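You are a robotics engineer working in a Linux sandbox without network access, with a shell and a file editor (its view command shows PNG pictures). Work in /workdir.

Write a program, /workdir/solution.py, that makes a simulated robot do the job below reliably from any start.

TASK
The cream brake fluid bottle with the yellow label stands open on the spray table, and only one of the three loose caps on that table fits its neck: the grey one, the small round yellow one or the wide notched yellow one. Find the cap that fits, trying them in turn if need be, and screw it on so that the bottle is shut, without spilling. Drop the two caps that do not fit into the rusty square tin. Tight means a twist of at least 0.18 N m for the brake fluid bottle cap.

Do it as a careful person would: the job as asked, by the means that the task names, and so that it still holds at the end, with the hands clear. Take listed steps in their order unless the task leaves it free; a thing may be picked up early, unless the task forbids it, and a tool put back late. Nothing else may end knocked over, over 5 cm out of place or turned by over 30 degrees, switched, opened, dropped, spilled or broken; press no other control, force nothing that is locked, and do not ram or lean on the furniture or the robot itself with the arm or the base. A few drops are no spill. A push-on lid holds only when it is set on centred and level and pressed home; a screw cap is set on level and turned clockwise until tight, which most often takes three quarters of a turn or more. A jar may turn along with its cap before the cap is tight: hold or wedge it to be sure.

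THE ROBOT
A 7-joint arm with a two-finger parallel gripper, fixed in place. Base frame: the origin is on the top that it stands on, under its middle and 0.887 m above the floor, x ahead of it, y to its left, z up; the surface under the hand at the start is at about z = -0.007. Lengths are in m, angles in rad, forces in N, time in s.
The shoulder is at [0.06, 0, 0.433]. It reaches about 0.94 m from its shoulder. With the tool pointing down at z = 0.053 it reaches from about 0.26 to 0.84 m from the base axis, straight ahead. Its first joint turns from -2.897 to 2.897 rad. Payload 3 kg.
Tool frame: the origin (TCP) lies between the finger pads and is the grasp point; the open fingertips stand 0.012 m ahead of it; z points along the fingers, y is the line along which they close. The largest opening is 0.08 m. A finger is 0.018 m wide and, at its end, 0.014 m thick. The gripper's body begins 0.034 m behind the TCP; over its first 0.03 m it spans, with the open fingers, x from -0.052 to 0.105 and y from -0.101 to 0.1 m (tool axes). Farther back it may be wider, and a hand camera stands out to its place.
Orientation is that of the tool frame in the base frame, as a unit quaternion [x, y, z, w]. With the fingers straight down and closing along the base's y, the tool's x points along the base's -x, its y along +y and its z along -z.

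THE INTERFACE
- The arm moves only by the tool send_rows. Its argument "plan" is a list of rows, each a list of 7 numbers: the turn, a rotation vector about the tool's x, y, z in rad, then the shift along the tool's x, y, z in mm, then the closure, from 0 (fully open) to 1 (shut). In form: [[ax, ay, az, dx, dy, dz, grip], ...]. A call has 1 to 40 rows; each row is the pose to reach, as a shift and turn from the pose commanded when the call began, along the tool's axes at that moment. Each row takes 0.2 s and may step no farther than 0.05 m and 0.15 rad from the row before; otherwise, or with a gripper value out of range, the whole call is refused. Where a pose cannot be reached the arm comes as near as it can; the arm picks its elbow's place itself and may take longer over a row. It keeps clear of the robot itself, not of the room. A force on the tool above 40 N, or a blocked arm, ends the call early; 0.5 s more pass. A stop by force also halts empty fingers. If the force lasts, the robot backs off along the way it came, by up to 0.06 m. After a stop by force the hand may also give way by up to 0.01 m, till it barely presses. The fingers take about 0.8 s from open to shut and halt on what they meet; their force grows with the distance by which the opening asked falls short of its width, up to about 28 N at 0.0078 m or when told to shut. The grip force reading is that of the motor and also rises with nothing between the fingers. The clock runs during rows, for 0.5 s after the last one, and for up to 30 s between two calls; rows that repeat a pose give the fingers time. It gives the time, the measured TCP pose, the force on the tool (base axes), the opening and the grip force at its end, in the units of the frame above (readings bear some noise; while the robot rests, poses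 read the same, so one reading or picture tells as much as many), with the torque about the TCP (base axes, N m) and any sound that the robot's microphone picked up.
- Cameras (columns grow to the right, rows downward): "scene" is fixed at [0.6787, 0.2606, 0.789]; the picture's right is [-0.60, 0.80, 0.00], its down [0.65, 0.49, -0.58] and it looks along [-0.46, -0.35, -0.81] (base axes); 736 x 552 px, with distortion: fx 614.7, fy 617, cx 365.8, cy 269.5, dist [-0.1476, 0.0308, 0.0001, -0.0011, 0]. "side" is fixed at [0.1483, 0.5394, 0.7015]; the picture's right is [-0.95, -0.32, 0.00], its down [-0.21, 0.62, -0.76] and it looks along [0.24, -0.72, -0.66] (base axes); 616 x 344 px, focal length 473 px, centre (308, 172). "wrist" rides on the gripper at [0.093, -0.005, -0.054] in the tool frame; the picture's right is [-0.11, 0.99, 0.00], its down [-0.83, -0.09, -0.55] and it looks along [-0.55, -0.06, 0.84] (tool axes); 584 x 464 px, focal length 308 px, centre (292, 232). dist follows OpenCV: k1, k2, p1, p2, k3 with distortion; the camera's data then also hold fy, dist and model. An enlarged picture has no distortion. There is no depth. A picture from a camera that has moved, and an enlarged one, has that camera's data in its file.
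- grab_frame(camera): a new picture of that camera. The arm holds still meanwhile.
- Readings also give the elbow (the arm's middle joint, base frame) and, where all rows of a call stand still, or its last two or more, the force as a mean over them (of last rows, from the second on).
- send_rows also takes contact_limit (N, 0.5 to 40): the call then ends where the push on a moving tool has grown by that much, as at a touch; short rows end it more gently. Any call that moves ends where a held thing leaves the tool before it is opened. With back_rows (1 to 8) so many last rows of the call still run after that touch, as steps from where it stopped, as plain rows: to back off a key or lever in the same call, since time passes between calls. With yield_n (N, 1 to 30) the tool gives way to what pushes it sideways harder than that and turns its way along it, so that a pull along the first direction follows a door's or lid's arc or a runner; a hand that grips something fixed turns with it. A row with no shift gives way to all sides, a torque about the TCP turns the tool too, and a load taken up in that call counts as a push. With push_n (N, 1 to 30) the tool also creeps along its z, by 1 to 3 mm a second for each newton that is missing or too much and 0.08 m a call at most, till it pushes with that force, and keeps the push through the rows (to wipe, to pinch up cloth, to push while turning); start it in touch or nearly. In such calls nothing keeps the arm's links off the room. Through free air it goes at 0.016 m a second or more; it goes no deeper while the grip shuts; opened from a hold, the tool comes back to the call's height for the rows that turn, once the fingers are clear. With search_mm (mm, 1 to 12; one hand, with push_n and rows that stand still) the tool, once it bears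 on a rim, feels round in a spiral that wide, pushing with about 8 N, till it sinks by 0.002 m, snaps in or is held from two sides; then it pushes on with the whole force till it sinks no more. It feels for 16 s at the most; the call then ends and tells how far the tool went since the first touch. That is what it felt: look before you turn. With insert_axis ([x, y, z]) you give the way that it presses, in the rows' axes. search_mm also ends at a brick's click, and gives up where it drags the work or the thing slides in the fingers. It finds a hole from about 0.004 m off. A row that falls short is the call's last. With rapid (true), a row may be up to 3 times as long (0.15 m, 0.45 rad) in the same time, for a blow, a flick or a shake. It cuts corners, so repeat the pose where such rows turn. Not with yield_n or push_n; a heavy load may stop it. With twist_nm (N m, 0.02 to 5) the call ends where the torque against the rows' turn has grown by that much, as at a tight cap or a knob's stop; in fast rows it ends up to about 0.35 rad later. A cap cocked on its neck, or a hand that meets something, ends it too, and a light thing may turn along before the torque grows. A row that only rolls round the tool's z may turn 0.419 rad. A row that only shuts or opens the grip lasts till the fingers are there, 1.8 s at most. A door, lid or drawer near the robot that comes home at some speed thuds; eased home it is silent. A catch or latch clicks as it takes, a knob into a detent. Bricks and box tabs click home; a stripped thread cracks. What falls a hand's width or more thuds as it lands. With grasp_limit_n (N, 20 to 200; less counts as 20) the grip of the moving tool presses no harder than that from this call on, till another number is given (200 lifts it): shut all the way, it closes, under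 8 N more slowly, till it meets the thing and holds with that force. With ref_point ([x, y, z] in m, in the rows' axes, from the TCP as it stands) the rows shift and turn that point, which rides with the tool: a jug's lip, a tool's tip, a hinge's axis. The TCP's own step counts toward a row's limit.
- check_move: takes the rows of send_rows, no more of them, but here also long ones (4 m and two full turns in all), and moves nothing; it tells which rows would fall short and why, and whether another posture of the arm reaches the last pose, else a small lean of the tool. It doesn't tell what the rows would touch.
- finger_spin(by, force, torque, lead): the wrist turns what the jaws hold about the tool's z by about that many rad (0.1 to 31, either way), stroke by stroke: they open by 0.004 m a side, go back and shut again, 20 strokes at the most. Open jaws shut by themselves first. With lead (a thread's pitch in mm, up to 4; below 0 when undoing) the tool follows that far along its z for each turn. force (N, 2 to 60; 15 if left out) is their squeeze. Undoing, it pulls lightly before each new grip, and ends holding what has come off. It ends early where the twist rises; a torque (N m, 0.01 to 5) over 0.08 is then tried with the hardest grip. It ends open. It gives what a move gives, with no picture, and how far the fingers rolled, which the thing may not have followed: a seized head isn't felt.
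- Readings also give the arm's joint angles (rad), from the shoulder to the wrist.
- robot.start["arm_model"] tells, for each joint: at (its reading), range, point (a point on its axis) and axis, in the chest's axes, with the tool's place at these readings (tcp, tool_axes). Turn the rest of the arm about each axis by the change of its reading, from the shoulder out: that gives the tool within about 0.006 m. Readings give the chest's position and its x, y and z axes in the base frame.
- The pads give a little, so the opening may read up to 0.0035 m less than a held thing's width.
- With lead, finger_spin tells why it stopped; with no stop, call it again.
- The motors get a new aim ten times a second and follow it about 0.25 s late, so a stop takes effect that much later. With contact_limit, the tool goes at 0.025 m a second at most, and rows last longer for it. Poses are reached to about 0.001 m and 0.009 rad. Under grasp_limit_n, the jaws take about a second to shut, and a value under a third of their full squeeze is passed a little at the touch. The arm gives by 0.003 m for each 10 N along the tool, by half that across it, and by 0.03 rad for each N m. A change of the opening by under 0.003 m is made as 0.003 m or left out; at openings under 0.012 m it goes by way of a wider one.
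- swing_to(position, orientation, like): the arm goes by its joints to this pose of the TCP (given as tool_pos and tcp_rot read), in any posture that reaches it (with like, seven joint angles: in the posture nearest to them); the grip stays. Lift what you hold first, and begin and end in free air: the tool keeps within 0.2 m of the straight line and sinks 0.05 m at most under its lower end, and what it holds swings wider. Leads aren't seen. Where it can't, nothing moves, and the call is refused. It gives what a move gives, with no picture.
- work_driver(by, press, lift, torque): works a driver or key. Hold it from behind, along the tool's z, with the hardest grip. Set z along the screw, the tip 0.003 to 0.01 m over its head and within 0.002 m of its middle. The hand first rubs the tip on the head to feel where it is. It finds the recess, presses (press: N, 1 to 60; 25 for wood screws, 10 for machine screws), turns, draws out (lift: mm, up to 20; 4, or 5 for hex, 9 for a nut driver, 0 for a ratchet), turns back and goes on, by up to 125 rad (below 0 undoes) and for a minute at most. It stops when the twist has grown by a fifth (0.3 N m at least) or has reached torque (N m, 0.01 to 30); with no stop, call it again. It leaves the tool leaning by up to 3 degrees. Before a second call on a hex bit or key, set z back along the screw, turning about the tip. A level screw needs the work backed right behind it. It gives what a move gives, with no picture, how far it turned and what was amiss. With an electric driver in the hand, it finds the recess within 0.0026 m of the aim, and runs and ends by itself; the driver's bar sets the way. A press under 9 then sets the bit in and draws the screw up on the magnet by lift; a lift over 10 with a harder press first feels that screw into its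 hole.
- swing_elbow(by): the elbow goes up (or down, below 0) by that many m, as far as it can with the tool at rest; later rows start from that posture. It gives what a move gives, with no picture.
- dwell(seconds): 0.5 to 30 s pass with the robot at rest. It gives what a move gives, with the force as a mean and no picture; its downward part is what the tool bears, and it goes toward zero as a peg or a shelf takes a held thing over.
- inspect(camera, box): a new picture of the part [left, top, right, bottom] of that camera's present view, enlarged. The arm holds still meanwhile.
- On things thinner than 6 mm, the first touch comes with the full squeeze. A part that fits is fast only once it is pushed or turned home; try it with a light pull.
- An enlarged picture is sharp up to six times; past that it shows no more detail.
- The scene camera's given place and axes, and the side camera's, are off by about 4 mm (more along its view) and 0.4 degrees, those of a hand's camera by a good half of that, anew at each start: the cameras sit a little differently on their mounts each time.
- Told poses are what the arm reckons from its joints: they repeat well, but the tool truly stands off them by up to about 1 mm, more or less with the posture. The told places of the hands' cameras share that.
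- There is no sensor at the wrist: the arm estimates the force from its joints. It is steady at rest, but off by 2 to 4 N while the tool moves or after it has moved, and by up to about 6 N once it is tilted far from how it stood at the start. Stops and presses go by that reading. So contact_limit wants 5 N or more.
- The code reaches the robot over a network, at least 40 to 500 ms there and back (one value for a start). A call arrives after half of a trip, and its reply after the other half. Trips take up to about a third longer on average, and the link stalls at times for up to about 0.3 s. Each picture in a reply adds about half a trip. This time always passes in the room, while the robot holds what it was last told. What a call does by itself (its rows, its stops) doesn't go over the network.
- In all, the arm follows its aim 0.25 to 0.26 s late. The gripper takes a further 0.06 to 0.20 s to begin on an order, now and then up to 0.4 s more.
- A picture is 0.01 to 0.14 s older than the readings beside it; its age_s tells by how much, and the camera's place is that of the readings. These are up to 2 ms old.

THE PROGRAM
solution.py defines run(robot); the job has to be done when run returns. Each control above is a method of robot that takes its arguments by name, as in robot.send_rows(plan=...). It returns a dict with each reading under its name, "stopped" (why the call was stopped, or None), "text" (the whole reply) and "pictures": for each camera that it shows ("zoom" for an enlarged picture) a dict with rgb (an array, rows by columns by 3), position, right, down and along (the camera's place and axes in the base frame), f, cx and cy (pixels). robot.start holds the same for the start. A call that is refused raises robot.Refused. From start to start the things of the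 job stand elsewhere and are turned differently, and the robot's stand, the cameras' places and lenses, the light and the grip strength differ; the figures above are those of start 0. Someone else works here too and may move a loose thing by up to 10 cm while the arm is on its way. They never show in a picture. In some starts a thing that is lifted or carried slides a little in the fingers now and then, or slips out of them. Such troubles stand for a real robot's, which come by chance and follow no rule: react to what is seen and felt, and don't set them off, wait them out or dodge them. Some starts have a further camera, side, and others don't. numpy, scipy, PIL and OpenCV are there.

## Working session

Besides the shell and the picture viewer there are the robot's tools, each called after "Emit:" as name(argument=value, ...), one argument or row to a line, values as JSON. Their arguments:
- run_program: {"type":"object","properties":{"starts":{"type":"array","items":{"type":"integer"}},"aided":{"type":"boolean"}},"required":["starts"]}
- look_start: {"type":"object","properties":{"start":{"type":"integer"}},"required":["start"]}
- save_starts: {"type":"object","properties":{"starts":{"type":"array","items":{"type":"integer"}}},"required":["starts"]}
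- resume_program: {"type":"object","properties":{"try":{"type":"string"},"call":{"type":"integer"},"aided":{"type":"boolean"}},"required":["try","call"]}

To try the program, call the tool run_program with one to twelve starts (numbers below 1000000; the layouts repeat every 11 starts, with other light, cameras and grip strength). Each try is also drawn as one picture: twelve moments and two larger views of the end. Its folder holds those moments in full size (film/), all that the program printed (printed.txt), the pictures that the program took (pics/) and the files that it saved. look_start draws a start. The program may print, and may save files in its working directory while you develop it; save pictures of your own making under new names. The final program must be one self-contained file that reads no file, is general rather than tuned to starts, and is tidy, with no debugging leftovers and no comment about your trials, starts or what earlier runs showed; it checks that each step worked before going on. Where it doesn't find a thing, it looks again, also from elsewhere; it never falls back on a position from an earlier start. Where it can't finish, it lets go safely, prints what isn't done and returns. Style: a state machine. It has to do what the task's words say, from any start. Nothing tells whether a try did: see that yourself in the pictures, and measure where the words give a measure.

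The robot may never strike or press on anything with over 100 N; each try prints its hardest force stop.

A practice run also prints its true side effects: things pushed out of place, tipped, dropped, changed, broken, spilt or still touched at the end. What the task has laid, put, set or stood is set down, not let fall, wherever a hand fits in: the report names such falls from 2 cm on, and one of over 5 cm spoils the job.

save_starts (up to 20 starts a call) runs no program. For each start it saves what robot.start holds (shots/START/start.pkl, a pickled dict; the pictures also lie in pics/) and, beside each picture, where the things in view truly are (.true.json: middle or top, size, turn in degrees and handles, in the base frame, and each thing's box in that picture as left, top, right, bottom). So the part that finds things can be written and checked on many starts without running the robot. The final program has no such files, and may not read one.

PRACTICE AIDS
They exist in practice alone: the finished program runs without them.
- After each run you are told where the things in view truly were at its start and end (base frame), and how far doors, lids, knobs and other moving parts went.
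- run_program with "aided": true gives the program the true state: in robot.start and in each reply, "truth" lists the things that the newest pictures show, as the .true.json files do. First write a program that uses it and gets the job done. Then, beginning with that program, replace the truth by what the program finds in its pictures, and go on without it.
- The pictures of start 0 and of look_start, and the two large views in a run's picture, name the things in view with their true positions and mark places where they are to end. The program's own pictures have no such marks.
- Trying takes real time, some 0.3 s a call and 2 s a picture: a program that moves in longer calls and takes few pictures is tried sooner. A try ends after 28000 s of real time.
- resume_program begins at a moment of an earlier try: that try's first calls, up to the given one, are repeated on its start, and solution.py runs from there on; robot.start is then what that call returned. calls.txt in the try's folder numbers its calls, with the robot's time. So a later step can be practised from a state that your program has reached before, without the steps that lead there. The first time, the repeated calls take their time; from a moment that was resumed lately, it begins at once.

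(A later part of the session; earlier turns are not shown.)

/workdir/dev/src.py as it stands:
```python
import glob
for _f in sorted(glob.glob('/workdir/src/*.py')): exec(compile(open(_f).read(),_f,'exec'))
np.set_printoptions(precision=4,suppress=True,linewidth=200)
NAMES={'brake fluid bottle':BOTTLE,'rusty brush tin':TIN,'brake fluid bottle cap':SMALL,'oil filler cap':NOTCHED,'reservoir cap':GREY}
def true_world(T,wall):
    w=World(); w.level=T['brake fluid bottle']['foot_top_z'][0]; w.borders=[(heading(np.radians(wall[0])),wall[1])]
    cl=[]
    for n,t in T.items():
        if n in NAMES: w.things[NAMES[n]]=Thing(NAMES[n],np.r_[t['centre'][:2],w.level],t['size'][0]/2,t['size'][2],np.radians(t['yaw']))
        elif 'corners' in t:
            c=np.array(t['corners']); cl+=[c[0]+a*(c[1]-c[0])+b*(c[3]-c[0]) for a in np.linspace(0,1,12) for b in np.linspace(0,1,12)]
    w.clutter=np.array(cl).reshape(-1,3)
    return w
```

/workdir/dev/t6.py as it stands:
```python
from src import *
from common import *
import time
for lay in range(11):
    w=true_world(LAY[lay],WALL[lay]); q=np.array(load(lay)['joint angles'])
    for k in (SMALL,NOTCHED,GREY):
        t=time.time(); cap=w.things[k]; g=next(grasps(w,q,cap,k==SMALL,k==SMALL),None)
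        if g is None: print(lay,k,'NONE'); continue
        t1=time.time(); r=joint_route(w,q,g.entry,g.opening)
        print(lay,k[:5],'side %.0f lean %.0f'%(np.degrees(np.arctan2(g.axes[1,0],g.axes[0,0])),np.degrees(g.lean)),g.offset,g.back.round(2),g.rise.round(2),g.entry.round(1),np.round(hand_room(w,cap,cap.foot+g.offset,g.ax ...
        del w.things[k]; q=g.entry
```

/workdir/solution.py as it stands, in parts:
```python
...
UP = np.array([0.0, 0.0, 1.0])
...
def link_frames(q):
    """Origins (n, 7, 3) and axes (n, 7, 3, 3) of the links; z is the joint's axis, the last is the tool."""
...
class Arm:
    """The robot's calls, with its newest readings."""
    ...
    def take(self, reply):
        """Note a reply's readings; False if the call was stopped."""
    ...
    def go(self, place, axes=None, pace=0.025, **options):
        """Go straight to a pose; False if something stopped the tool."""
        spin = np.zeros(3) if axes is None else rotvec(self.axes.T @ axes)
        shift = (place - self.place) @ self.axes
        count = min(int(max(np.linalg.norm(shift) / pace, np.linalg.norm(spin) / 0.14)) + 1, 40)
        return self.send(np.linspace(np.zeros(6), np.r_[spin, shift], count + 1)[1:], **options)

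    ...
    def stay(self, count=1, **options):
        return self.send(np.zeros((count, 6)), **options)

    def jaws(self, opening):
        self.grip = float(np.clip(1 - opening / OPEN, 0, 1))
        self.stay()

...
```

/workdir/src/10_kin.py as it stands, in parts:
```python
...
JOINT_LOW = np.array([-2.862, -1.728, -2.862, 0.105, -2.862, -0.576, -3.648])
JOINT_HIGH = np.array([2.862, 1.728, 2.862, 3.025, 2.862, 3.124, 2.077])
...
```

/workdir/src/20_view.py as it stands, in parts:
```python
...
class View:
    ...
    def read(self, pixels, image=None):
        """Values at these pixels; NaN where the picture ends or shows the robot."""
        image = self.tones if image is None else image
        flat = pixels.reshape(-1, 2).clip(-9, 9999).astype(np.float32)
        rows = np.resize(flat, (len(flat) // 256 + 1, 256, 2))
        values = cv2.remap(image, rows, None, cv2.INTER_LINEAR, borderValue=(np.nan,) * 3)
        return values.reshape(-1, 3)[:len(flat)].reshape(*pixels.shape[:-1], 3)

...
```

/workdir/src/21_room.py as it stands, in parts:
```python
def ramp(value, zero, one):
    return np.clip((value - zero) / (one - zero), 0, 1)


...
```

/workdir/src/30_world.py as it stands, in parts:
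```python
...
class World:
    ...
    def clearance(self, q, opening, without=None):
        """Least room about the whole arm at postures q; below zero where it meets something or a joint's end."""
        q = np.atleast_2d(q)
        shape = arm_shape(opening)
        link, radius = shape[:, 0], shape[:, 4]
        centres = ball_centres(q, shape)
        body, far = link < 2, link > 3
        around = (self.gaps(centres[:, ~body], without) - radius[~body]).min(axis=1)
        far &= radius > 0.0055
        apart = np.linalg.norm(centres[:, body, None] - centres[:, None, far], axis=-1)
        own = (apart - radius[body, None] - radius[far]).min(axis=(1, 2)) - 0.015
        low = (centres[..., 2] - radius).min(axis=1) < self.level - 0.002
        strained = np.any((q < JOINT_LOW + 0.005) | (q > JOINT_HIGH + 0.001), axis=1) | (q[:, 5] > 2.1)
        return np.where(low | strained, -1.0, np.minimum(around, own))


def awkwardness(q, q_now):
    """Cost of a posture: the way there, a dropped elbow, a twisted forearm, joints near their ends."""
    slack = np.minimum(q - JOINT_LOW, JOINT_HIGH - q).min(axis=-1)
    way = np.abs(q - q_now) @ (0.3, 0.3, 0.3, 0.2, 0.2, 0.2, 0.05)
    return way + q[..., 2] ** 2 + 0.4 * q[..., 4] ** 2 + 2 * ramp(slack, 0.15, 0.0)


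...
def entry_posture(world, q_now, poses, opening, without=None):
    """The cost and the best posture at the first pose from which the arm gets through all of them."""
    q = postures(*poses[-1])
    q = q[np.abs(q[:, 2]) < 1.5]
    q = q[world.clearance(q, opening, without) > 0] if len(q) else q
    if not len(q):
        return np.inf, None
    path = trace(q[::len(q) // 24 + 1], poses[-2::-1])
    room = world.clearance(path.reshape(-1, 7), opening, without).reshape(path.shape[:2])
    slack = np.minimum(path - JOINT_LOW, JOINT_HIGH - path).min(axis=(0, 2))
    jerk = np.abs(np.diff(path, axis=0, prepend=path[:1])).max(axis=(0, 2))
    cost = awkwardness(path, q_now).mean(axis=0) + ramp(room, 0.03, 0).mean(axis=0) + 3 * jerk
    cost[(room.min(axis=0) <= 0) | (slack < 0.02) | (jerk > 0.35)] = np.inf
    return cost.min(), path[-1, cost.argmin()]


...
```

```bash
cd /workdir && for d in $(ls -d runs/*/ | tail -2); do echo $d; cat $d/log.txt | cut -c1-220; done
```

```text
runs/017_start0/
borders [(array([ 0.6947, -0.7193,  0.    ]), np.float64(0.5750000000000003))]
dict_keys(['bottle', 'grey cap', 'tin', 'notched yellow cap', 'small yellow cap'])
measure [-0.1195 -0.2944 -0.0497  2.9237 -0.0294  0.5122 -1.1886] 4.1887902047863905 3.141592653589793
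small yellow cap grasp 0.0 [0.     0.     0.0145] [ 0.7637  0.0768 -1.2692  2.7671  0.21    0.3589 -1.2253]
   swing off [ 0.3013 -0.1106 -0.6361  2.846   0.106   0.438   0.3518] [0.197, -0.101, -0.524, 2.841, 0.145, 0.445, 0.319]
   swing off [ 0.7637  0.0768 -1.2692  2.7671  0.21    0.3589 -1.2253] [0.689, 0.063, -1.204, 2.768, 0.166, 0.354, -1.192]
   inhand gripped small yellow cap t=52.5 [-0.1828  0.1089  7.4003] 0 0.0332 27.9
   MOVED brake fluid bottle cap [0.261, -0.124, 0.0] [0.261, -0.124, 0.061] 0 at gripped small yellow cap
   inhand lifted small yellow cap t=55.2 [-0.1192 -0.2015  7.6997] 0 0.0332 27.6
   inhand up small yellow cap t=59.1 [0.5193 0.413  6.7948] 1 0.0329 28.4
station [-0.1906 -0.1793  0.0332  2.9301  0.0155  0.3907 -2.2667] 5.235987755982989 3.141592653589793
   inhand over2 small yellow cap t=66.6 [-0.2105 -0.236   7.    ] 0 0.0329 27.9
   call 57 send_rows ["stopped in row 17: the force on the tool changed by as much as was asked; the commanded pose now lies on the row's line, as far along as the tool got"] [0.391, -0.0543, 0.1456]
   inhand peck t=79.8 [ 1.1199 -0.5177  6.5976] 0 0.0329 27.7
peck [0. 0. 0.] [ 0.     -0.0003  0.0076] 0.0010000000000000286
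stroke [ 0.3914 -0.0544  0.1453] (99.0, 55.0, [0.392, -0.055, 0.066], [0.392, -0.055, 0.138], 0)
   [ 0.3917 -0.0544  0.1452] [-2.  -0.1 28.1] [0.12, 0.03, 0.18, 0.18, 0.17] 0.136 (76.0, 55.0, [0.392, -0.055, 0.066], [0.392, -0.055, 0.138], 0)
   [ 0.3918 -0.0544  0.1449] [-2.7 -0.7 30.3] [0.07, 0.15, 0.04, 0.14, 0.05] 0.090 (54.0, 55.0, [0.392, -0.055, 0.066], [0.392, -0.055, 0.138], 0)
   [ 0.392  -0.0546  0.1446] [-2.4 -1.  28.1] [0.1, 0.26, 0.2, 0.22, 0.12] 0.180 (31.0, 55.0, [0.392, -0.055, 0.066], [0.392, -0.055, 0.138], 0)
   [ 0.3921 -0.0547  0.1444] [-3.1  0.1 28.9] [0.09, 0.17, 0.11, 0.06, 0.17] 0.120 (9.0, 55.0, [0.392, -0.055, 0.066], [0.392, -0.055, 0.137], 0)
   [ 0.3922 -0.0548  0.1441] [-3.2  0.4 32.6] [0.18, 0.15, 0.09, 0.14, 0.14] 0.140 (-13.0, 55.0, [0.392, -0.055, 0.066], [0.392, -0.055, 0.137], 0)
   [ 0.3921 -0.0548  0.1437] [-0.3 -0.8 27.2] [0.16, 0.19, 0.17, 0.08, 0.21] 0.162 (-36.0, 55.0, [0.392, -0.055, 0.066], [0.392, -0.055, 0.137], 0)
   [ 0.3921 -0.0548  0.1435] [-0.6 -2.  33.3] [0.2, 0.13, 0.11, 0.03, 0.21] 0.136 (-58.0, 55.0, [0.392, -0.055, 0.066], [0.392, -0.055, 0.137], 0)
   [ 0.3921 -0.0549  0.1432] [ 1.3 -0.9 29.7] [0.18, 0.03, 0.15, 0.11, 0.16] 0.126 (-81.0, 55.0, [0.392, -0.055, 0.066], [0.392, -0.055, 0.136], 0)
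  open (-81.0, 55.0, [0.391, -0.053, 0.066], [0.391, -0.053, 0.137], 0)
   call 114 send_rows ['stopped in row 5: the force on the tool passed its limit at 46 N (the readings are from after the stop); the commanded pose is now the measured one'] [0.3909, -0.0541, 0.1439]
stroke [ 0.3909 -0.0541  0.1439] (-81.0, 54.0, [0.39, -0.053, 0.066], [0.39, -0.053, 0.137], 0)
   [ 0.3929 -0.0538  0.1431] [-3.7  4.4 30.5] [0.16, 0.14, 0.1, 0.18, -0.02] 0.112 (-103.0, 50.0, [0.393, -0.052, 0.066], [0.393, -0.052, 0.136], 0)
   [ 0.3931 -0.0539  0.1427] [-1.8  3.2 31.6] [0.16, 0.19, 0.09, 0.03, 0.09] 0.112 (-125.0, 49.0, [0.394, -0.052, 0.066], [0.394, -0.052, 0.136], 0)
   [ 0.3934 -0.0538  0.1426] [-2.8  3.7 29.8] [0.2, 0.27, 0.2, 0.05, 0.24] 0.192 (-148.0, 47.0, [0.395, -0.053, 0.066], [0.395, -0.053, 0.136], 0)
   [ 0.3937 -0.0539  0.1424] [-0.9  2.3 27.9] [0.12, 0.21, 0.11, 0.35, 0.21] 0.200 (-170.0, 44.0, [0.395, -0.053, 0.066], [0.395, -0.053, 0.136], 0)
   [ 0.394  -0.0542  0.1422] [-0.5 -0.8 33.9] [0.4, 0.19, 0.3, 0.27, 0.3] 0.292 (168.0, 25.0, [0.396, -0.054, 0.066], [0.396, -0.054, 0.136], 0)
  open (167.0, 24.0, [0.392, -0.054, 0.066], [0.392, -0.054, 0.136], 0)
notched yellow cap grasp -0.4363323129985824 [0.     0.     0.0157] [ 1.8986  0.4916 -1.245   2.78    0.3573  0.105   1.0164]
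   swing off [ 0.7395 -0.0025 -0.8266  2.8044 -0.2301  0.2535  0.2389] [0.644, 0.0, -0.73, 2.803, -0.234, 0.257, 0.246]
   inhand gripped notched yellow cap t=200.1 [ 2.6604 -0.0043  5.7107] 0 0.0502 28.1
   MOVED oil filler cap [0.421, 0.113, 0.003] [0.41, 0.13, 0.003] 0 at gripped notched yellow cap
   call 167 send_rows ['stopped in row 3: the held thing left the tool; the commanded pose is now the measured one'] [0.4005, 0.1288, 0.0628]
LOST clock: 202.4
tool_pos: [0.4005, 0.1288, 0.0628]
tcp_rot: [0.316, 0.924, -0.067, 0.205]
force: [0.7, -0.2, -0.8]
wrist_torque: [0.05, -0.04, 0.17]
opening: 0.0367
gripper_force: 0.1
joint angles: [1.199, 0.768, -0.447, 2.735, 0.377, -0.356, 1.173]
elbow: [0.1919, 0.2411, 0.6089]
joints allow a turn about the tool's z of: [1.745, -6.283]
chest position: [0.0001, 0.0001, 0.4329]
chest axes: [[1.0, 0.0, 0.0], [0.0, 1.0, 0.0], [0.0, 0.0, 1.0]]
stops so far: 1, the hardest at 46 N
stopped in row 3: the held thing left the tool; the commanded pose is now the measured one
[{'name': 'oil filler cap', 'centre': [0.41, 0.13, 0.003], 'size': [0.052, 0.052, 0.02], 'yaw': 10.0, 'tilt': 0, 'foot_top_z': [-0.007, 0.013]}]
notched yellow cap grasp -0.2617993877991494 [0.     0.     0.0164] [ 1.3992  0.3033 -0.9196  2.5925 -0.0028  0.2573  1.172 ]
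   inhand gripped notched yellow cap t=227.8 [1.6465 0.4034 6.0784] 0 0.0508 28.1
   MOVED oil filler cap [0.41, 0.13, 0.003] [0.398, 0.14, 0.061] 0 at gripped notched yellow cap
   inhand lifted notched yellow cap t=229.9 [ 1.592  -0.7662  5.8905] 0 0.0508 27.9
   inhand up notched yellow cap t=232.8 [1.843  0.3152 5.4087] 1 0.0508 27.9
station [ 0.3467  0.1253 -0.2558  2.6209  0.0812  0.4005  1.5887] 1.5707963267948966 0.0
   inhand over2 notched yellow cap t=237.8 [1.485  0.2042 5.1042] 15 0.0508 27.9
   inhand intin notched yellow cap t=245.2 [ 1.6994 -0.2048  5.8   ] 15 0.0508 27.9
grey cap grasp 0.0 [0.     0.     0.0145] [ 0.7247  0.2393 -1.008   2.61   -2.6599 -0.4475  2.0384]
   swing off [ 0.6078  0.2019 -0.7657  2.6137 -1.7429 -0.165   1.8879] [0.552, 0.182, -0.712, 2.648, -1.621, -0.145, 1.752]
   swing off [ 0.7247  0.2393 -1.008   2.61   -2.6599 -0.4475  2.0384] [0.775, 0.255, -1.073, 2.618, -2.606, -0.456, 1.974]
   inhand gripped grey cap t=273.8 [0.0718 0.1188 7.6   ] 0 0.0513 28.2
   inhand lifted grey cap t=275.9 [ 1.2217 -0.9613 67.8965] 0 0.051 27.7
   inhand up grey cap t=279.3 [ 42.1345  25.2911 207.9202] 0 0.051 27.6
station [ 0.3761  0.1264 -0.2837  2.6208  0.0905  0.4009  1.8438] 1.3089969389957472 0.0
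FAILED Refused('it found no way there; nothing moved')
runs/017_start7/
borders [(array([ 0.0175, -0.9998,  0.    ]), np.float64(0.5250000000000002)), (array([0.9998, 0.0175, 0.    ]), np.float64(0.7350000000000004))]
   swing off [-1.0945 -0.5676 -0.0422  2.9062  0.1307  0.7021 -3.235 ] [-1.042, -0.571, -0.106, 2.908, 0.084, 0.698, -3.199]
   swing off [-1.7496 -0.9457 -0.0002  3.0237 -0.0002  0.6273 -3.1414] [-1.702, -0.948, -0.066, 3.023, -0.079, 0.63, -3.094]
dict_keys(['bottle', 'grey cap', 'tin', 'notched yellow cap', 'small yellow cap'])
measure [-0.9055  0.0954  0.2681  2.4592 -0.0453  0.5909 -3.4808] 6.021385919380437 3.141592653589793
   swing off [-1.4453 -0.6696  0.0134  3.0131 -0.0407  0.6103 -3.1806] [-1.401, -0.672, -0.044, 3.014, -0.11, 0.613, -3.129]
   swing off [-1.0749 -0.1278  0.1924  2.6283 -0.0182  0.4825 -3.3854] [-1.011, -0.122, 0.127, 2.623, -0.042, 0.49, -3.363]
small yellow cap grasp 0.0 [0.     0.     0.0145] [-0.6631 -0.0703 -0.1575  2.8831 -0.0342  0.3281 -0.0025]
   inhand gripped small yellow cap t=40.2 [-1.1058 -0.121   7.5042] 0 0.0326 41.3
   MOVED brake fluid bottle cap [0.301, -0.255, 0.002] [0.302, -0.254, 0.062] 1 at gripped small yellow cap
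   inhand lifted small yellow cap t=41.6 [-0.324   0.5377  7.5004] 1 0.033 40.7
   inhand up small yellow cap t=43.6 [-0.5406 -0.6494  7.9067] 0 0.0326 41.1
station [-0.9331  0.1723  0.2882  2.4634 -0.0991  0.515  -1.0862] 3.6651914291880923 3.141592653589793
   inhand over2 small yellow cap t=47.9 [0.3486 0.018  7.2006] 0 0.0326 41.1
   call 61 send_rows ["stopped in row 17: the force on the tool changed by as much as was asked; the commanded pose now lies on the row's line, as far along as the tool got"] [0.448, -0.285, 0.1478]
   inhand peck t=56.3 [0.0302 0.008  7.7999] 0 0.0326 40.8
peck [0. 0. 0.] [0.     0.     0.0078] 2.7755575615628914e-17
stroke [ 0.4492 -0.2856  0.148 ] (32.0, -83.0, [0.449, -0.285, 0.068], [0.449, -0.285, 0.141], 1)
   [ 0.4498 -0.2852  0.1478] [-5.5  5.4 28. ] [0.12, 0.12, -0.12, 0.02, 0.07] 0.042 (10.0, -83.0, [0.449, -0.285, 0.068], [0.45, -0.285, 0.14], 1)
   [ 0.4504 -0.2862  0.1477] [-6.4  5.  30.8] [-0.04, -0.05, 0.11, 0.15, -0.03] 0.028 (-13.0, -83.0, [0.45, -0.285, 0.068], [0.45, -0.286, 0.14], 1)
   [ 0.4505 -0.2859  0.1473] [-6.3  4.5 30.4] [0.09, -0.04, 0.16, 0.09, -0.01] 0.058 (-35.0, -84.0, [0.45, -0.285, 0.068], [0.451, -0.286, 0.14], 1)
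   [ 0.4505 -0.2855  0.1469] [-5.2  6.1 29.4] [0.09, -0.01, 0.02, -0.02, -0.01] 0.014 (-58.0, -85.0, [0.45, -0.285, 0.068], [0.451, -0.286, 0.14], 1)
   [ 0.4516 -0.2851  0.1465] [-2.1  4.5 30.2] [0.05, 0.12, 0.25, 0.08, -0.02] 0.096 (-80.0, -88.0, [0.452, -0.285, 0.068], [0.452, -0.285, 0.139], 0)
   [ 0.4526 -0.2849  0.1461] [ 1.2  4.4 29.5] [0.12, 0.08, 0.04, 0.02, 0.14] 0.080 (-102.0, -90.0, [0.453, -0.285, 0.068], [0.452, -0.285, 0.139], 0)
   [ 0.453  -0.2854  0.1458] [ 1.6  3.6 31.4] [0.16, 0.11, -0.01, 0.09, 0.1] 0.090 (-125.0, -91.0, [0.453, -0.286, 0.068], [0.453, -0.286, 0.139], 0)
   [ 0.4527 -0.2858  0.1456] [ 4.3  2.  28.1] [0.16, 0.01, 0.01, 0.12, 0.06] 0.072 (-147.0, -91.0, [0.453, -0.286, 0.068], [0.452, -0.286, 0.138], 0)
   MOVED brake fluid bottle [0.453, -0.286, 0.068] [0.448, -0.285, 0.068] 0 at screw
  open (-147.0, -91.0, [0.448, -0.285, 0.068], [0.448, -0.285, 0.138], 0)
stroke [ 0.449  -0.2855  0.1451] (-147.0, -91.0, [0.449, -0.285, 0.068], [0.449, -0.285, 0.139], 0)
   [ 0.4497 -0.2853  0.145 ] [-6.   4.9 28.9] [0.19, 0.06, 0.09, 0.15, 0.08] 0.114 (-170.0, -91.0, [0.449, -0.285, 0.068], [0.45, -0.285, 0.138], 0)
   [ 0.4497 -0.2855  0.1447] [-4.6  5.5 29.6] [0.12, 0.16, 0.13, -0.03, 0.24] 0.124 (168.0, -91.0, [0.449, -0.285, 0.068], [0.45, -0.286, 0.138], 0)
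   [ 0.4502 -0.2858  0.1445] [-5.5  3.7 28.5] [0.05, 0.11, 0.06, 0.06, 0.12] 0.080 (146.0, -91.0, [0.45, -0.286, 0.068], [0.45, -0.286, 0.138], 1)
   [ 0.4534 -0.286   0.1441] [ 1.7  4.6 27.9] [0.02, 0.14, 0.18, 0.09, 0.17] 0.120 (124.0, -100.0, [0.453, -0.286, 0.068], [0.453, -0.286, 0.138], 0)
   [ 0.4521 -0.2882  0.1439] [ 0.6 -0.6 31.4] [0.24, 0.27, 0.28, 0.27, 0.18] 0.248 (101.0, -111.0, [0.452, -0.288, 0.068], [0.452, -0.288, 0.137], 0)
   [ 0.4513 -0.2876  0.1436] [-0.6  0.7 29. ] [0.24, 0.28, 0.27, 0.31, 0.54] 0.328 (79.0, -131.0, [0.451, -0.288, 0.068], [0.451, -0.288, 0.137], 0)
   MOVED brake fluid bottle [0.451, -0.288, 0.068] [0.448, -0.285, 0.068] 0 at screw
  open (79.0, -131.0, [0.448, -0.285, 0.068], [0.448, -0.285, 0.137], 0)
notched yellow cap grasp 0.0 [0.     0.     0.0145] [ 1.2126  0.0285 -1.0482  2.7696  0.0705  0.3586  0.753 ]
   swing off [ 1.2126  0.0285 -1.0482  2.7696  0.0705  0.3586  0.753 ] [1.091, 0.024, -0.929, 2.772, 0.049, 0.354, 0.768]
   inhand gripped notched yellow cap t=142.0 [ 0.2567 -0.3226  4.5   ] 0 0.0518 41.2
   MOVED oil filler cap [0.294, 0.035, 0.005] [0.294, 0.035, 0.066] 0 at gripped notched yellow cap
   inhand lifted notched yellow cap t=143.2 [0.4814 0.1351 4.8   ] 0 0.0518 40.7
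   inhand up notched yellow cap t=145.8 [ 0.9785 -0.393   4.7977] 0 0.0518 41.5
station [ 0.2574  0.1134 -0.2802  2.6308  0.0799  0.4029  0.6909] 2.356194490192345 0.0
   inhand over2 notched yellow cap t=148.7 [1.1528 0.1497 4.0937] 0 0.0518 40.5
   inhand intin notched yellow cap t=153.8 [ 1.1168 -0.2774  3.9046] 0 0.0518 40.5
   MOVED oil filler cap [0.489, -0.015, 0.104] [0.492, -0.019, 0.007] 0 at intin notched yellow cap
grey cap grasp 0.0 [0.     0.     0.0145] [-0.3954  0.0788 -0.2102  2.6786  0.0436  0.3862  0.2709]
   inhand gripped grey cap t=170.6 [ 0.008  -0.0862  7.4002] 0 0.0509 40.9
   MOVED reservoir cap [0.277, -0.153, 0.002] [0.277, -0.153, 0.062] 0 at gripped grey cap
   inhand lifted grey cap t=171.8 [-0.3409  0.0843  7.3005] 0 0.0509 41.0
   inhand up grey cap t=174.3 [-0.3545  0.0897  7.5998] 0 0.0509 40.0
station [-0.0039  0.1086 -0.0317  2.6314  0.0088  0.4016  0.2183] 2.8797932657906435 0.0
   swing off [-0.0039  0.1086 -0.0317  2.6314  0.0088  0.4016  0.2183] [-0.073, 0.108, 0.031, 2.634, -0.014, 0.396, 0.237]
   inhand over2 grey cap t=177.0 [-0.8105  0.3296  7.9035] 1 0.0509 40.5
   inhand intin grey cap t=182.9 [-0.2219 -0.2744  7.8984] 0 0.0509 40.5
   MOVED reservoir cap [0.49, -0.015, 0.1] [0.49, -0.015, 0.024] 0 at intin grey cap
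```

```bash
cd /workdir && python3 - <<'E'
p='/workdir/src/30_world.py'; s=open(p).read()
s=s.replace("    return way + q[..., 2] ** 2 + 0.4 * q[..., 4] ** 2 + 2 * ramp(slack, 0.15, 0.0)\n",
"    droop = np.sin(q[..., 1]) * np.sin(q[..., 2])\n    return way + 3 * droop ** 2 + 0.15 * q[..., 2] ** 2 + 0.2 * q[..., 4] ** 2 + 2 * ramp(slack, 0.15, 0.0)\n")
s=s.replace("    q = q[np.abs(q[:, 2]) < 1.5]\n","    q = q[np.abs(q[:, 2]) < 1.7]\n")
s=s.replace("""        strained = np.any((q < JOINT_LOW + 0.005) | (q > JOINT_HIGH + 0.001), axis=1) | (q[:, 5] > 2.1)
""","""        strained = np.any((q < JOINT_LOW - 0.02) | (q > JOINT_HIGH + 0.02), axis=1)
        strained |= (np.abs(q[:, 4]) > 2.0) | (q[:, 5] > 2.1)
""")
open(p,'w').write(s)
E
cd dev; python3 t6.py
```

```text
0 small yellow cap NONE
0 notch side 142 lean -25 [0.     0.     0.0157] [-0.02  0.02  0.05] [0.   0.   0.14] [ 2.1  0.5 -1.3  2.9  0.8  0.1  0.8] [0.008 0.053] 0.4s 3 0.1s
0 grey  side 135 lean 10 [0.     0.     0.0159] [ 0.01 -0.01  0.06] [ 0.05 -0.01  0.14] [ 1.9  0.5 -1.8  2.9  1.   0.8 -0.1] [0.011 0.064] 6.0s 1 0.0s
1 small side -135 lean 0 [0.     0.     0.0145] [-0.   -0.    0.06] [0.   0.   0.14] [ 0.8  0.3  0.   2.3 -0.   0.5  0. ] [0.032 0.009] 0.1s 1 0.0s
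1 notch side -128 lean 0 [0.     0.     0.0145] [-0.   -0.    0.06] [0.07 0.07 0.14] [ 0.8 -0.  -0.   2.8 -0.   0.4 -0.1] [0.023 0.065] 0.4s 1 0.0s
1 grey  side -165 lean -10 [0.     0.     0.0159] [-0.01 -0.    0.06] [0.   0.   0.14] [ 1.4 -0.  -0.6  2.8 -0.5  0.2  1. ] [0.015 0.062] 0.4s 1 0.0s
2 small side 75 lean 0 [0.     0.     0.0145] [-0.   -0.    0.06] [0.   0.   0.14] [-1.7 -0.1  0.   2.9  0.   0.3  0.2] [0.05  0.051] 0.2s 1 0.0s
2 notch side 172 lean 0 [0.     0.     0.0145] [-0.   -0.    0.06] [ 0.05 -0.01  0.14] [-0.1 -0.1 -0.1  2.8 -0.   0.4 -0. ] [0.099 0.064] 0.4s 1 0.0s
2 grey  side -112 lean -5 [0.     0.     0.0152] [-0.   -0.    0.06] [-0.03 -0.15  0.14] [-1.3 -0.  -0.5  2.7  0.   0.5 -3. ] [0.03  0.065] 0.9s 1 0.0s
3 small yellow cap NONE
3 notch side 135 lean 0 [0.     0.     0.0145] [-0.   -0.    0.06] [0.04 0.03 0.14] [ 0.7 -0.  -0.   2.8 -0.   0.4  1.4] [0.02  0.065] 0.5s 1 0.0s
3 grey  side 150 lean 50 [0.     0.     0.0156] [ 0.04 -0.02  0.04] [0.   0.   0.16] [-0.3 -0.  -0.1  2.9  0.1  1.2  0.1] [0.008 0.05 ] 0.4s 3 0.1s
4 small side -158 lean 0 [0.     0.     0.0145] [-0.   -0.    0.06] [0.08 0.05 0.14] [ 0.6  0.   0.   2.8 -0.   0.4  0.2] [0.042 0.065] 0.2s 3 0.1s
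4 notch side -68 lean 0 [0.     0.     0.0145] [-0.   -0.    0.06] [0.   0.   0.14] [ 1.  -0.   0.1  2.8  0.   0.3 -0.9] [0.038 0.065] 0.5s 1 0.0s
4 grey  side -128 lean 45 [0.     0.     0.0158] [0.03 0.03 0.04] [0.   0.   0.16] [0.9 0.1 0.1 2.7 0.1 1.2 0. ] [0.004 0.05 ] 0.4s 3 0.1s
5 small side 150 lean 0 [0.     0.     0.0145] [-0.   -0.    0.06] [0.   0.   0.14] [-0.1 -0.1 -0.1  3.  -0.1  0.3  0.4] [0.016 0.058] 0.1s 1 0.0s
5 notch side 75 lean 0 [0.     0.     0.0145] [-0.   -0.    0.06] [0.   0.   0.14] [-0.2  0.3  0.7  2.4 -0.4  0.5 -3.6] [0.048 0.065] 0.4s 1 0.0s
5 grey  side -68 lean -10 [0.     0.     0.0159] [ 0.   -0.01  0.06] [ 0.05 -0.    0.14] [-0.4 -0.1  0.4  2.9  0.4  0.5 -2.4] [0.018 0.064] 0.8s 1 0.0s
6 small side -68 lean 0 [0.     0.     0.0145] [-0.   -0.    0.06] [0.   0.   0.14] [-0.9 -0.   0.1  2.8  0.   0.3 -2.7] [0.014 0.016] 0.1s 3 0.1s
6 notch side 180 lean 0 [0.     0.     0.0145] [-0.   -0.    0.06] [0.05 0.01 0.14] [ 0.3 -0.  -0.   2.9 -0.   0.3  0.2] [0.047 0.065] 0.4s 1 0.0s
6 grey  side 172 lean 0 [0.     0.     0.0145] [-0.   -0.    0.06] [ 0.09 -0.12  0.14] [-0.9  0.  -0.   2.7  0.   0.4 -0.8] [0.04  0.064] 0.4s 1 0.0s
7 small side 135 lean 0 [0.     0.     0.0145] [-0.   -0.    0.06] [0.   0.   0.14] [-0.8 -0.1 -0.   2.9 -0.   0.3 -0. ] [0.051 0.037] 0.3s 1 0.0s
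7 notch side 142 lean 5 [0.     0.     0.0152] [ 0.   -0.    0.06] [0.15 0.02 0.14] [-0.4  0.   0.5  2.7  0.1  0.5  0.7] [0.055 0.065] 1.4s 1 0.0s
7 grey  side 128 lean 0 [0.     0.     0.0145] [-0.   -0.    0.06] [ 0.12 -0.09  0.14] [-0.5  0.1 -0.1  2.7  0.   0.4  0.3] [0.05  0.065] 0.3s 1 0.0s
8 small yellow cap NONE
8 notch side -98 lean 0 [0.     0.     0.0145] [-0.   -0.    0.06] [0.   0.   0.14] [ 1.4  0.3 -0.   2.4  0.   0.5 -0.1] [0.028 0.065] 0.4s 1 0.0s
8 grey  side -158 lean 50 [0.0129 0.0054 0.0156] [0.04 0.02 0.04] [0.   0.   0.16] [ 0.4 -0.  -0.1  2.9 -0.   1.2 -0. ] [0.002 0.05 ] 0.4s 3 0.1s
9 small side 142 lean 0 [0.     0.     0.0145] [-0.   -0.    0.06] [0.   0.   0.14] [-0.6 -0.1 -0.1  2.9 -0.   0.3 -0. ] [0.075 0.02 ] 0.2s 1 0.0s
9 notch side -158 lean 10 [0.     0.     0.0159] [0.01 0.   0.06] [0.1  0.02 0.14] [ 0.2 -0.1  0.1  2.8 -0.   0.6 -0.1] [0.022 0.064] 3.8s 1 0.0s
9 grey  side 135 lean 5 [0.     0.     0.0152] [ 0.   -0.    0.06] [ 0.14 -0.04  0.14] [ 0.  -0.  -0.3  2.8  0.1  0.5  0.4] [0.038 0.065] 1.7s 1 0.0s
10 small side 90 lean 0 [0.     0.     0.0145] [-0.   -0.    0.06] [ 0.07 -0.07  0.14] [-1.  -0.   0.2  2.8  0.   0.3  0.7] [0.047 0.065] 0.2s 1 0.0s
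10 notch side -150 lean -5 [0.     0.     0.0152] [-0.   -0.    0.06] [0.1  0.02 0.14] [-0.   0.   0.2  2.8  0.1  0.2 -0.4] [0.017 0.065] 0.3s 1 0.0s
10 grey  side -38 lean -5 [0.     0.     0.0152] [ 0.   -0.    0.06] [ 0.13 -0.08  0.14] [-0.1  0.  -0.5  2.8  0.   0.5 -3.1] [0.044 0.065] 1.7s 1 0.0s
```

View /workdir/runs/017_start0/film.png

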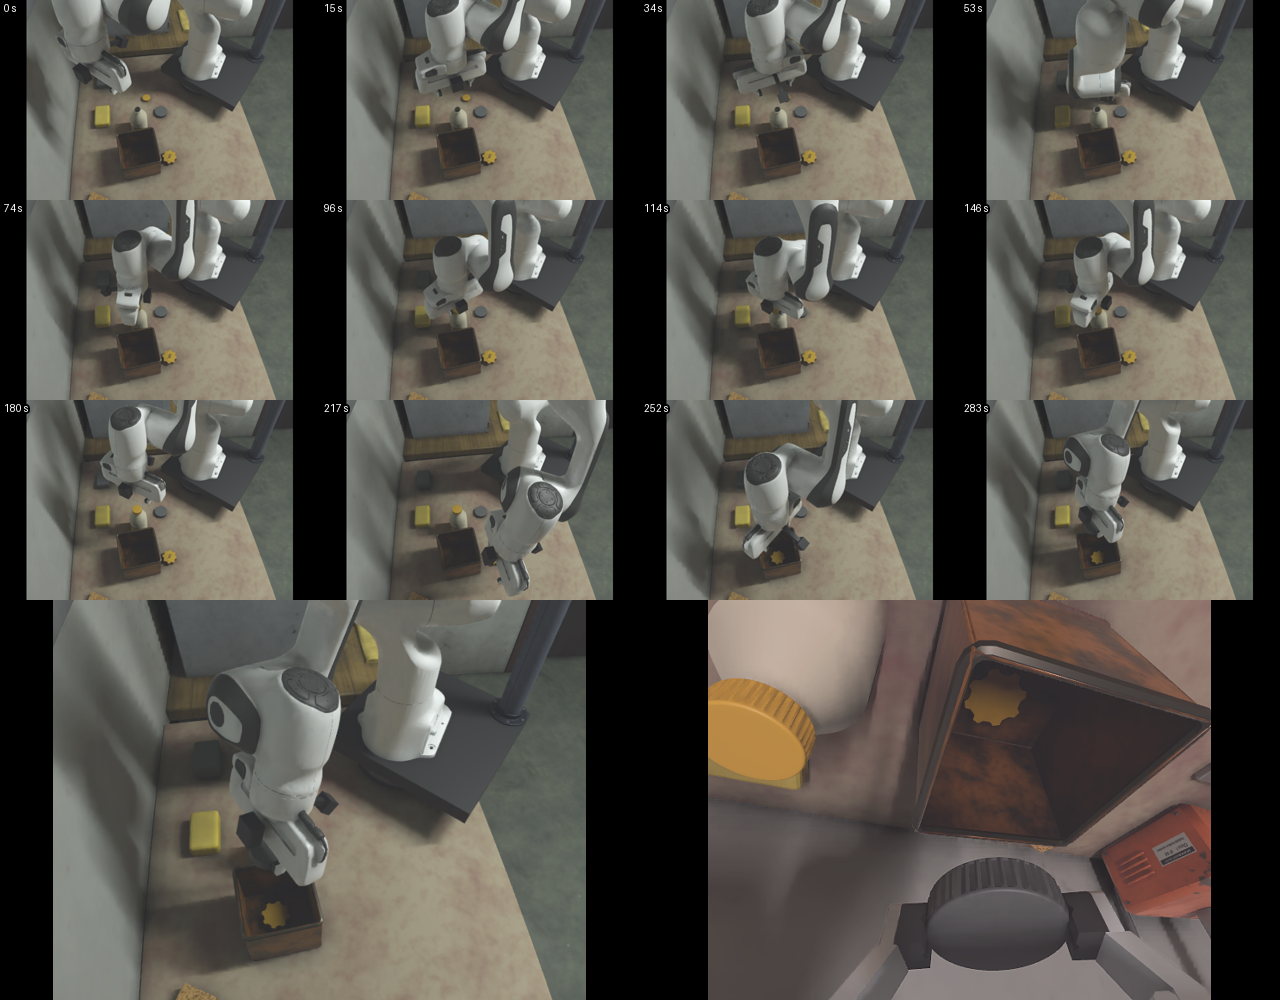

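```bash
cd /workdir && python3 - <<'E'
p='/workdir/src/30_world.py'; s=open(p).read()
s=s.replace("""        strained = np.any((q < JOINT_LOW - 0.02) | (q > JOINT_HIGH + 0.02), axis=1)
        strained |= (np.abs(q[:, 4]) > 2.0) | (q[:, 5] > 2.1)
""","""        strained = np.any((q < JOINT_LOW - 0.02) | (q > JOINT_HIGH + 0.02), axis=1) | (q[:, 5] > 2.1)
""")
s=s.replace("    cost = awkwardness(path, q_now).mean(axis=0) + ramp(room, 0.03, 0).mean(axis=0) + 3 * jerk\n",
"    cost = (awkwardness(path, q_now) + ramp(room, 0.03, 0)).mean(axis=0) + 3 * jerk + 0.4 * path[-1, :, 4] ** 2\n")
s=s.replace("0.2 * q[..., 4] ** 2","0.1 * q[..., 4] ** 2")
open(p,'w').write(s)
E
(cd dev; python3 t6.py | cut -c1-28,70-); tail -5 runs/017_start0/calls.txt; cat src/*.py > solution.py; cat >> solution.py <<'E'

def run(robot):
    q0=np.array(robot.start['joint angles']); print(q0, robot.start['tool_pos'])
    goal=np.array([ 0.3761,0.1264,-0.2837,2.6208,0.0905,0.4009,1.8438])
    def sw(q,like=True):
        o,f=link_frames(q)
        try:
            r=robot.swing_to(position=o[0,6].tolist(),orientation=Rotation.from_matrix(f[0,6]).as_quat().tolist(),**(dict(like=q.tolist()) if like else {})); print('ok',q.round(2),r['joint angles']); return True
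        except robot.Refused as e: print('no',q.round(2),e)
    for t in (0.33,0.5,0.66,1):
        if sw(q0+t*(goal-q0)): sw(q0)
E
```

```text
0 small side -150 lean 0 [0. 0.13 -0.08  0.14] [ 0.6  0.1 -1.2  2.8  0.1  0.4 -1.2] [0.034 0.065] 0.2s 3 0.1s
0 notch side 142 lean -25 [0[0.05 0.01 0.14] [ 1.9  0.5 -1.3  2.8  0.2  0.1  1.2] [0.008 0.053] 0.4s 1 0.0s
0 grey  side -158 lean 0 [0. 0.05 -0.01  0.14] [ 2.   0.9 -1.7  3.   1.4  0.9 -1.4] [0.021 0.065] 0.3s 1 0.0s
1 small side -135 lean 0 [0.0.   0.   0.14] [ 0.8  0.3  0.   2.3 -0.   0.5  0. ] [0.032 0.009] 0.1s 1 0.0s
1 notch side -128 lean 0 [0.0.07 0.07 0.14] [ 0.8 -0.   0.1  2.8  0.   0.4 -0.1] [0.023 0.065] 0.4s 1 0.0s
1 grey  side -165 lean -10 [ [0.   0.   0.14] [ 1.2 -0.  -0.4  2.8 -0.5  0.2  1. ] [0.015 0.062] 0.4s 1 0.0s
2 small side 75 lean 0 [0.     0.   0.14] [-1.5 -0.1 -0.2  2.9 -0.1  0.3  0.2] [0.05  0.051] 0.2s 1 0.0s
2 notch side 172 lean 0 [0. 0.05 -0.01  0.14] [-0.2 -0.1  0.1  2.8  0.   0.4 -0. ] [0.099 0.064] 0.5s 1 0.0s
2 grey  side -68 lean 0 [0. 0.03 -0.15  0.14] [-0.   0.6 -1.5  2.7  1.   0.7  1.9] [0.032 0.065] 0.4s 3 0.1s
3 small side -142 lean 0 [0. 0.15 -0.01  0.14] [ 1.1 -0.1 -1.3  2.8 -0.4  0.4 -0.5] [0.024 0.065] 0.3s 1 0.0s
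3 notch side 135 lean 0 [0. .04 0.03 0.14] [ 0.6 -0.   0.   2.8  0.   0.4  1.4] [0.02  0.065] 0.5s 1 0.0s
3 grey  side 172 lean 50 [0.05 -0.01  0.14] [-0.1 -0.  -0.1  2.8 -0.   1.2 -0. ] [0.009 0.05 ] 0.4s 3 0.1s
4 small side -158 lean 0 [0.0.08 0.05 0.14] [ 0.5  0.   0.1  2.8 -0.   0.4  0.2] [0.042 0.065] 0.2s 3 0.1s
4 notch side -68 lean 0 [0. .   0.   0.14] [ 0.9 -0.   0.2  2.8  0.   0.3 -0.9] [0.038 0.065] 0.5s 1 0.0s
4 grey  side -128 lean 45 [0   0.   0.16] [0.9 0.1 0.1 2.7 0.1 1.2 0. ] [0.004 0.05 ] 0.4s 3 0.1s
5 small side 150 lean 0 [0. .   0.   0.14] [-0.3 -0.1  0.1  3.   0.   0.3  0.3] [0.016 0.058] 0.1s 1 0.0s
5 notch side 75 lean 0 [0.     0.   0.14] [-0.3  0.4  0.7  2.4 -0.5  0.5 -3.6] [0.048 0.065] 0.4s 1 0.0s
5 grey  side -120 lean -10 [ [ 0.1  -0.    0.14] [ 0.  -0.  -0.1  2.8  0.6  0.3 -1.6] [0.017 0.064] 0.4s 3 0.1s
6 small side -68 lean 0 [0. .   0.   0.14] [-0.8 -0.  -0.   2.8 -0.   0.3 -2.7] [0.014 0.016] 0.1s 3 0.1s
6 notch side 180 lean 0 [0. .05 0.01 0.14] [ 0.  -0.   0.2  2.9  0.   0.3  0.2] [0.047 0.065] 0.5s 1 0.0s
6 grey  side 172 lean 0 [0. 0.09 -0.12  0.14] [-0.8  0.  -0.1  2.7  0.   0.4 -0.8] [0.04  0.064] 0.5s 1 0.0s
7 small side 135 lean 0 [0. .   0.   0.14] [-0.6 -0.1 -0.2  2.9 -0.   0.3  0. ] [0.051 0.037] 0.3s 1 0.0s
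7 notch side 142 lean 0 [0. .15 0.02 0.14] [ 1.5  0.1 -1.3  2.8  0.2  0.4  0.7] [0.05  0.065] 0.4s 1 0.0s
7 grey  side 128 lean 0 [0. 0.12 -0.09  0.14] [-0.3  0.1 -0.3  2.7  0.1  0.4  0.3] [0.05  0.065] 0.4s 1 0.0s
8 small side 135 lean 0 [0. .1  0.   0.14] [ 2.   0.5 -1.7  2.9  1.   0.6  0.1] [0.045 0.033] 0.1s 3 0.2s
8 notch side -98 lean 0 [0. .   0.   0.14] [ 1.9  0.3 -0.4  2.4  0.3  0.5 -0.2] [0.028 0.065] 0.4s 3 0.1s
8 grey  side -158 lean 50 [0   0.   0.16] [ 0.9 -0.  -0.5  2.9 -0.   1.2  0. ] [0.002 0.05 ] 0.4s 3 0.1s
9 small side 142 lean 0 [0. .   0.   0.14] [-0.6 -0.1 -0.1  2.9 -0.   0.3 -0. ] [0.075 0.02 ] 0.2s 1 0.0s
9 notch side -135 lean 0 [0.0.15 0.04 0.14] [-0.8 -0.1  1.1  2.8  0.2  0.4 -0.7] [0.03  0.065] 0.4s 1 0.0s
9 grey  side 135 lean 0 [0. 0.14 -0.04  0.14] [ 0.9 -0.1 -1.2  2.8 -0.2  0.4  0.7] [0.034 0.065] 0.5s 1 0.0s
10 small side 90 lean 0 [0. 0.07 -0.07  0.14] [-0.8 -0.  -0.1  2.8 -0.   0.3  0.7] [0.047 0.065] 0.2s 1 0.0s
10 notch side -150 lean -5 [ [0.1  0.02 0.14] [-0.   0.   0.2  2.8  0.1  0.2 -0.4] [0.017 0.065] 0.4s 1 0.0s
10 grey  side -38 lean 0 [0. 0.13 -0.08  0.14] [-1.7 -0.1  1.1  2.8  0.1  0.3 -3.2] [0.039 0.065] 0.5s 1 0.0s
220 275.9 s send_rows
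221 276.2 s grab_frame
222 279.3 s send_rows
223 279.7 s grab_frame
224 282.6 s swing_to
```

Emit:
resume_program(
  try="017_start0",
  call=224,
  aided=true,
)

```text
start 0: the program ran to its end; ended at 292 s after 6 calls; force stops 1, the hardest at 46 N; side effects: reservoir/cap is still touched; picture: runs/018_start0/film.png
truly, at the start (base frame, m): brake fluid bottle middle [0.391, -0.054, 0.066], turned 56.0 degrees; reservoir cap middle [0.279, -0.032, 0.0], turned 11.0 degrees; rusty brush tin middle [0.492, 0.033, 0.056], turned 50.0 degrees; oil filler cap middle [0.421, 0.113, 0.003], turned 17.0 degrees; waxing sponge middle [0.446, -0.206, 0.011]; brake fluid bottle cap middle [0.261, -0.124, 0.0], turned 10.0 degrees; sanding block middle [0.727, 0.023, 0.008], turned -165.0 degrees
truly, at the end (base frame, m): 
[ 0.756  0.288 -0.96   2.641 -1.559 -0.211  1.765] [0.4661, 0.0026, 0.197]
ok [ 0.63  0.23 -0.74  2.63 -1.01 -0.01  1.79] [0.632, 0.234, -0.737, 2.635, -1.005, -0.009, 1.782]
ok [ 0.76  0.29 -0.96  2.64 -1.56 -0.21  1.76] [0.726, 0.251, -0.923, 2.69, -1.389, -0.176, 1.585]
ok [ 0.57  0.21 -0.62  2.63 -0.73  0.09  1.8 ] [0.56, 0.204, -0.616, 2.632, -0.731, 0.098, 1.794]
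ok [ 0.76  0.29 -0.96  2.64 -1.56 -0.21  1.76] [0.714, 0.264, -0.916, 2.663, -1.48, -0.19, 1.674]
no [ 0.51  0.18 -0.51  2.63 -0.47  0.19  1.82] it found no way there; nothing moved
no [ 0.38  0.13 -0.28  2.62  0.09  0.4   1.84] it found no way there; nothing moved
```

```bash
cd /workdir && cat src/*.py > solution.py; cat >> solution.py <<'E'

def run(robot):
    q0=np.array(robot.start['joint angles']); print(q0, robot.start['tool_pos'])
    goal=np.array([ 0.3761,0.1264,-0.2837,2.6208,0.0905,0.4009,1.8438])
    def sw(q,like=True,dz=0):
        o,f=link_frames(q)
        try:
            r=robot.swing_to(position=(o[0,6]+dz*UP).tolist(),orientation=Rotation.from_matrix(f[0,6]).as_quat().tolist(),**(dict(like=q.tolist()) if like else {})); print('ok',like,dz,q.round(2),r['joint angles'],r['tool_pos'],r['clock']); return True
        except robot.Refused as e: print('no',like,dz,q.round(2),e)
    if sw(goal,dz=0.04): sw(q0)
    if sw(goal-[0,0,0,0,0,0,1]): sw(q0)
    if sw(goal-[0,0,0,0,0,0,2]): sw(q0)
    if sw(goal-[0,0,0,0,0,0,3]): sw(q0)
    if sw(goal,False): sw(q0)
    for t in (0.5,0.66,0.8,1): sw(q0+t*(goal-q0))
    sw(q0)
E
```

```text
(no output)
```

Emit:
resume_program(
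  try="017_start0",
  call=224,
  aided=true,
)

```text
start 0: the program ran to its end; ended at 288 s after 10 calls; force stops 0; side effects: reservoir/cap is still touched; picture: runs/019_start0/film.png
truly, at the start (base frame, m): brake fluid bottle middle [0.391, -0.054, 0.066], turned 56.0 degrees; reservoir cap middle [0.279, -0.032, 0.0], turned 11.0 degrees; rusty brush tin middle [0.492, 0.033, 0.056], turned 50.0 degrees; oil filler cap middle [0.421, 0.113, 0.003], turned 17.0 degrees; waxing sponge middle [0.446, -0.206, 0.011]; brake fluid bottle cap middle [0.261, -0.124, 0.0], turned 10.0 degrees; sanding block middle [0.727, 0.023, 0.008], turned -165.0 degrees
truly, at the end (base frame, m): 
[ 0.756  0.288 -0.96   2.641 -1.559 -0.211  1.765] [0.4661, 0.0026, 0.197]
no True 0.04 [ 0.38  0.13 -0.28  2.62  0.09  0.4   1.84] it found no way there; nothing moved
no True 0 [ 0.38  0.13 -0.28  2.62  0.09  0.4   0.84] it found no way there; nothing moved
no True 0 [ 0.38  0.13 -0.28  2.62  0.09  0.4  -0.16] it found no way there; nothing moved
no True 0 [ 0.38  0.13 -0.28  2.62  0.09  0.4  -1.16] it found no way there; nothing moved
no False 0 [ 0.38  0.13 -0.28  2.62  0.09  0.4   1.84] it found no way there; nothing moved
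no True 0 [ 0.57  0.21 -0.62  2.63 -0.73  0.09  1.8 ] it found no way there; nothing moved
no True 0 [ 0.51  0.18 -0.51  2.63 -0.47  0.19  1.82] it found no way there; nothing moved
no True 0 [ 0.45  0.16 -0.42  2.62 -0.24  0.28  1.83] it found no way there; nothing moved
no True 0 [ 0.38  0.13 -0.28  2.62  0.09  0.4   1.84] it found no way there; nothing moved
ok True 0 [ 0.76  0.29 -0.96  2.64 -1.56 -0.21  1.76] [0.721, 0.271, -0.923, 2.648, -1.545, -0.194, 1.74] [0.4659, 0.0029, 0.1971] 287.4
```

```bash
cd /workdir && cat src/*.py > solution.py; cat >> solution.py <<'E'

def run(robot):
    q0=np.array(robot.start['joint angles']); print(q0, robot.start['tool_pos'])
    goal=np.array([ 0.3761,0.1264,-0.2837,2.6208,0.0905,0.4009,1.8438])
    robot.start['pictures']={}
    arm=Arm(robot); arm.grip=1.0
    def sw(q,like=True,dz=0):
        o,f=link_frames(q)
        try:
            r=robot.swing_to(position=(o[0,6]+dz*UP).tolist(),orientation=Rotation.from_matrix(f[0,6]).as_quat().tolist(),**(dict(like=q.tolist()) if like else {})); print('ok',like,dz,q.round(2),r['joint angles'],r['tool_pos'],r['clock']); arm.take(r); return True
        except robot.Refused as e: print('no',like,dz,q.round(2),e)
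    o,f=link_frames(goal); o0,f0=link_frames(q0)
    arm.go(o[0,6],f[0,6]); print(arm.q,arm.place,o[0,6]); sw(goal); sw(q0); sw(goal)
    arm.go(o0[0,6],f0[0,6]); sw(q0); sw(goal)
    arm.go(o0[0,6],f0[0,6]); sw(q0); print('drop'); arm.jaws(0.06); arm.stay(4); sw(goal); sw(q0); sw(goal)
E
```

```text
(no output)
```

Emit:
resume_program(
  try="017_start0",
  call=224,
  aided=true,
)

```text
start 0: the program ran to its end; ended at 309 s after 14 calls; force stops 0; side effects: none; picture: runs/020_start0/film.png
truly, at the start (base frame, m): brake fluid bottle middle [0.391, -0.054, 0.066], turned 56.0 degrees; reservoir cap middle [0.279, -0.032, 0.0], turned 11.0 degrees; rusty brush tin middle [0.492, 0.033, 0.056], turned 50.0 degrees; oil filler cap middle [0.421, 0.113, 0.003], turned 17.0 degrees; waxing sponge middle [0.446, -0.206, 0.011]; brake fluid bottle cap middle [0.261, -0.124, 0.0], turned 10.0 degrees; sanding block middle [0.727, 0.023, 0.008], turned -165.0 degrees
truly, at the end (base frame, m): brake fluid bottle middle [0.392, -0.054, 0.066], turned 24.0 degrees; reservoir cap middle [0.52, 0.009, 0.019], turned -94.0 degrees; rusty brush tin middle [0.492, 0.033, 0.056], turned 50.0 degrees; oil filler cap middle [0.491, 0.022, 0.005], turned 41.0 degrees; brake fluid bottle cap middle [0.392, -0.054, 0.136], turned 167.0 degrees; sanding block middle [0.727, 0.023, 0.008], turned -165.0 degrees; waxing sponge middle [0.446, -0.206, 0.011]
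[ 0.756  0.288 -0.96   2.641 -1.559 -0.211  1.765] [0.4661, 0.0026, 0.197]
[ 0.295  0.122 -0.208  2.621  0.082  0.401  1.847] [0.4921 0.0332 0.2084] [0.4919948  0.03296301 0.20799515]
ok True 0 [ 0.38  0.13 -0.28  2.62  0.09  0.4   1.84] [0.295, 0.124, -0.208, 2.621, 0.08, 0.4, 1.845] [0.4922, 0.0331, 0.2081] 287.2
no True 0 [ 0.76  0.29 -0.96  2.64 -1.56 -0.21  1.76] it found no way there; nothing moved
ok True 0 [ 0.38  0.13 -0.28  2.62  0.09  0.4   1.84] [0.295, 0.124, -0.208, 2.621, 0.08, 0.4, 1.845] [0.4922, 0.0331, 0.2081] 288.7
ok True 0 [ 0.76  0.29 -0.96  2.64 -1.56 -0.21  1.76] [0.716, 0.25, -0.915, 2.688, -1.384, -0.175, 1.574] [0.4662, 0.0019, 0.1969] 293.2
no True 0 [ 0.38  0.13 -0.28  2.62  0.09  0.4   1.84] it found no way there; nothing moved
ok True 0 [ 0.76  0.29 -0.96  2.64 -1.56 -0.21  1.76] [0.778, 0.278, -0.977, 2.684, -1.398, -0.211, 1.602] [0.4659, 0.0024, 0.1969] 296.3
drop
ok True 0 [ 0.38  0.13 -0.28  2.62  0.09  0.4   1.84] [0.442, 0.129, -0.344, 2.621, 0.103, 0.4, 1.836] [0.4922, 0.0332, 0.208] 302.3
ok True 0 [ 0.76  0.29 -0.96  2.64 -1.56 -0.21  1.76] [0.728, 0.262, -0.93, 2.677, -1.429, -0.19, 1.62] [0.4662, 0.0022, 0.197] 305.5
ok True 0 [ 0.38  0.13 -0.28  2.62  0.09  0.4   1.84] [0.387, 0.126, -0.295, 2.621, 0.094, 0.4, 1.84] [0.4923, 0.0329, 0.2082] 308.7
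```

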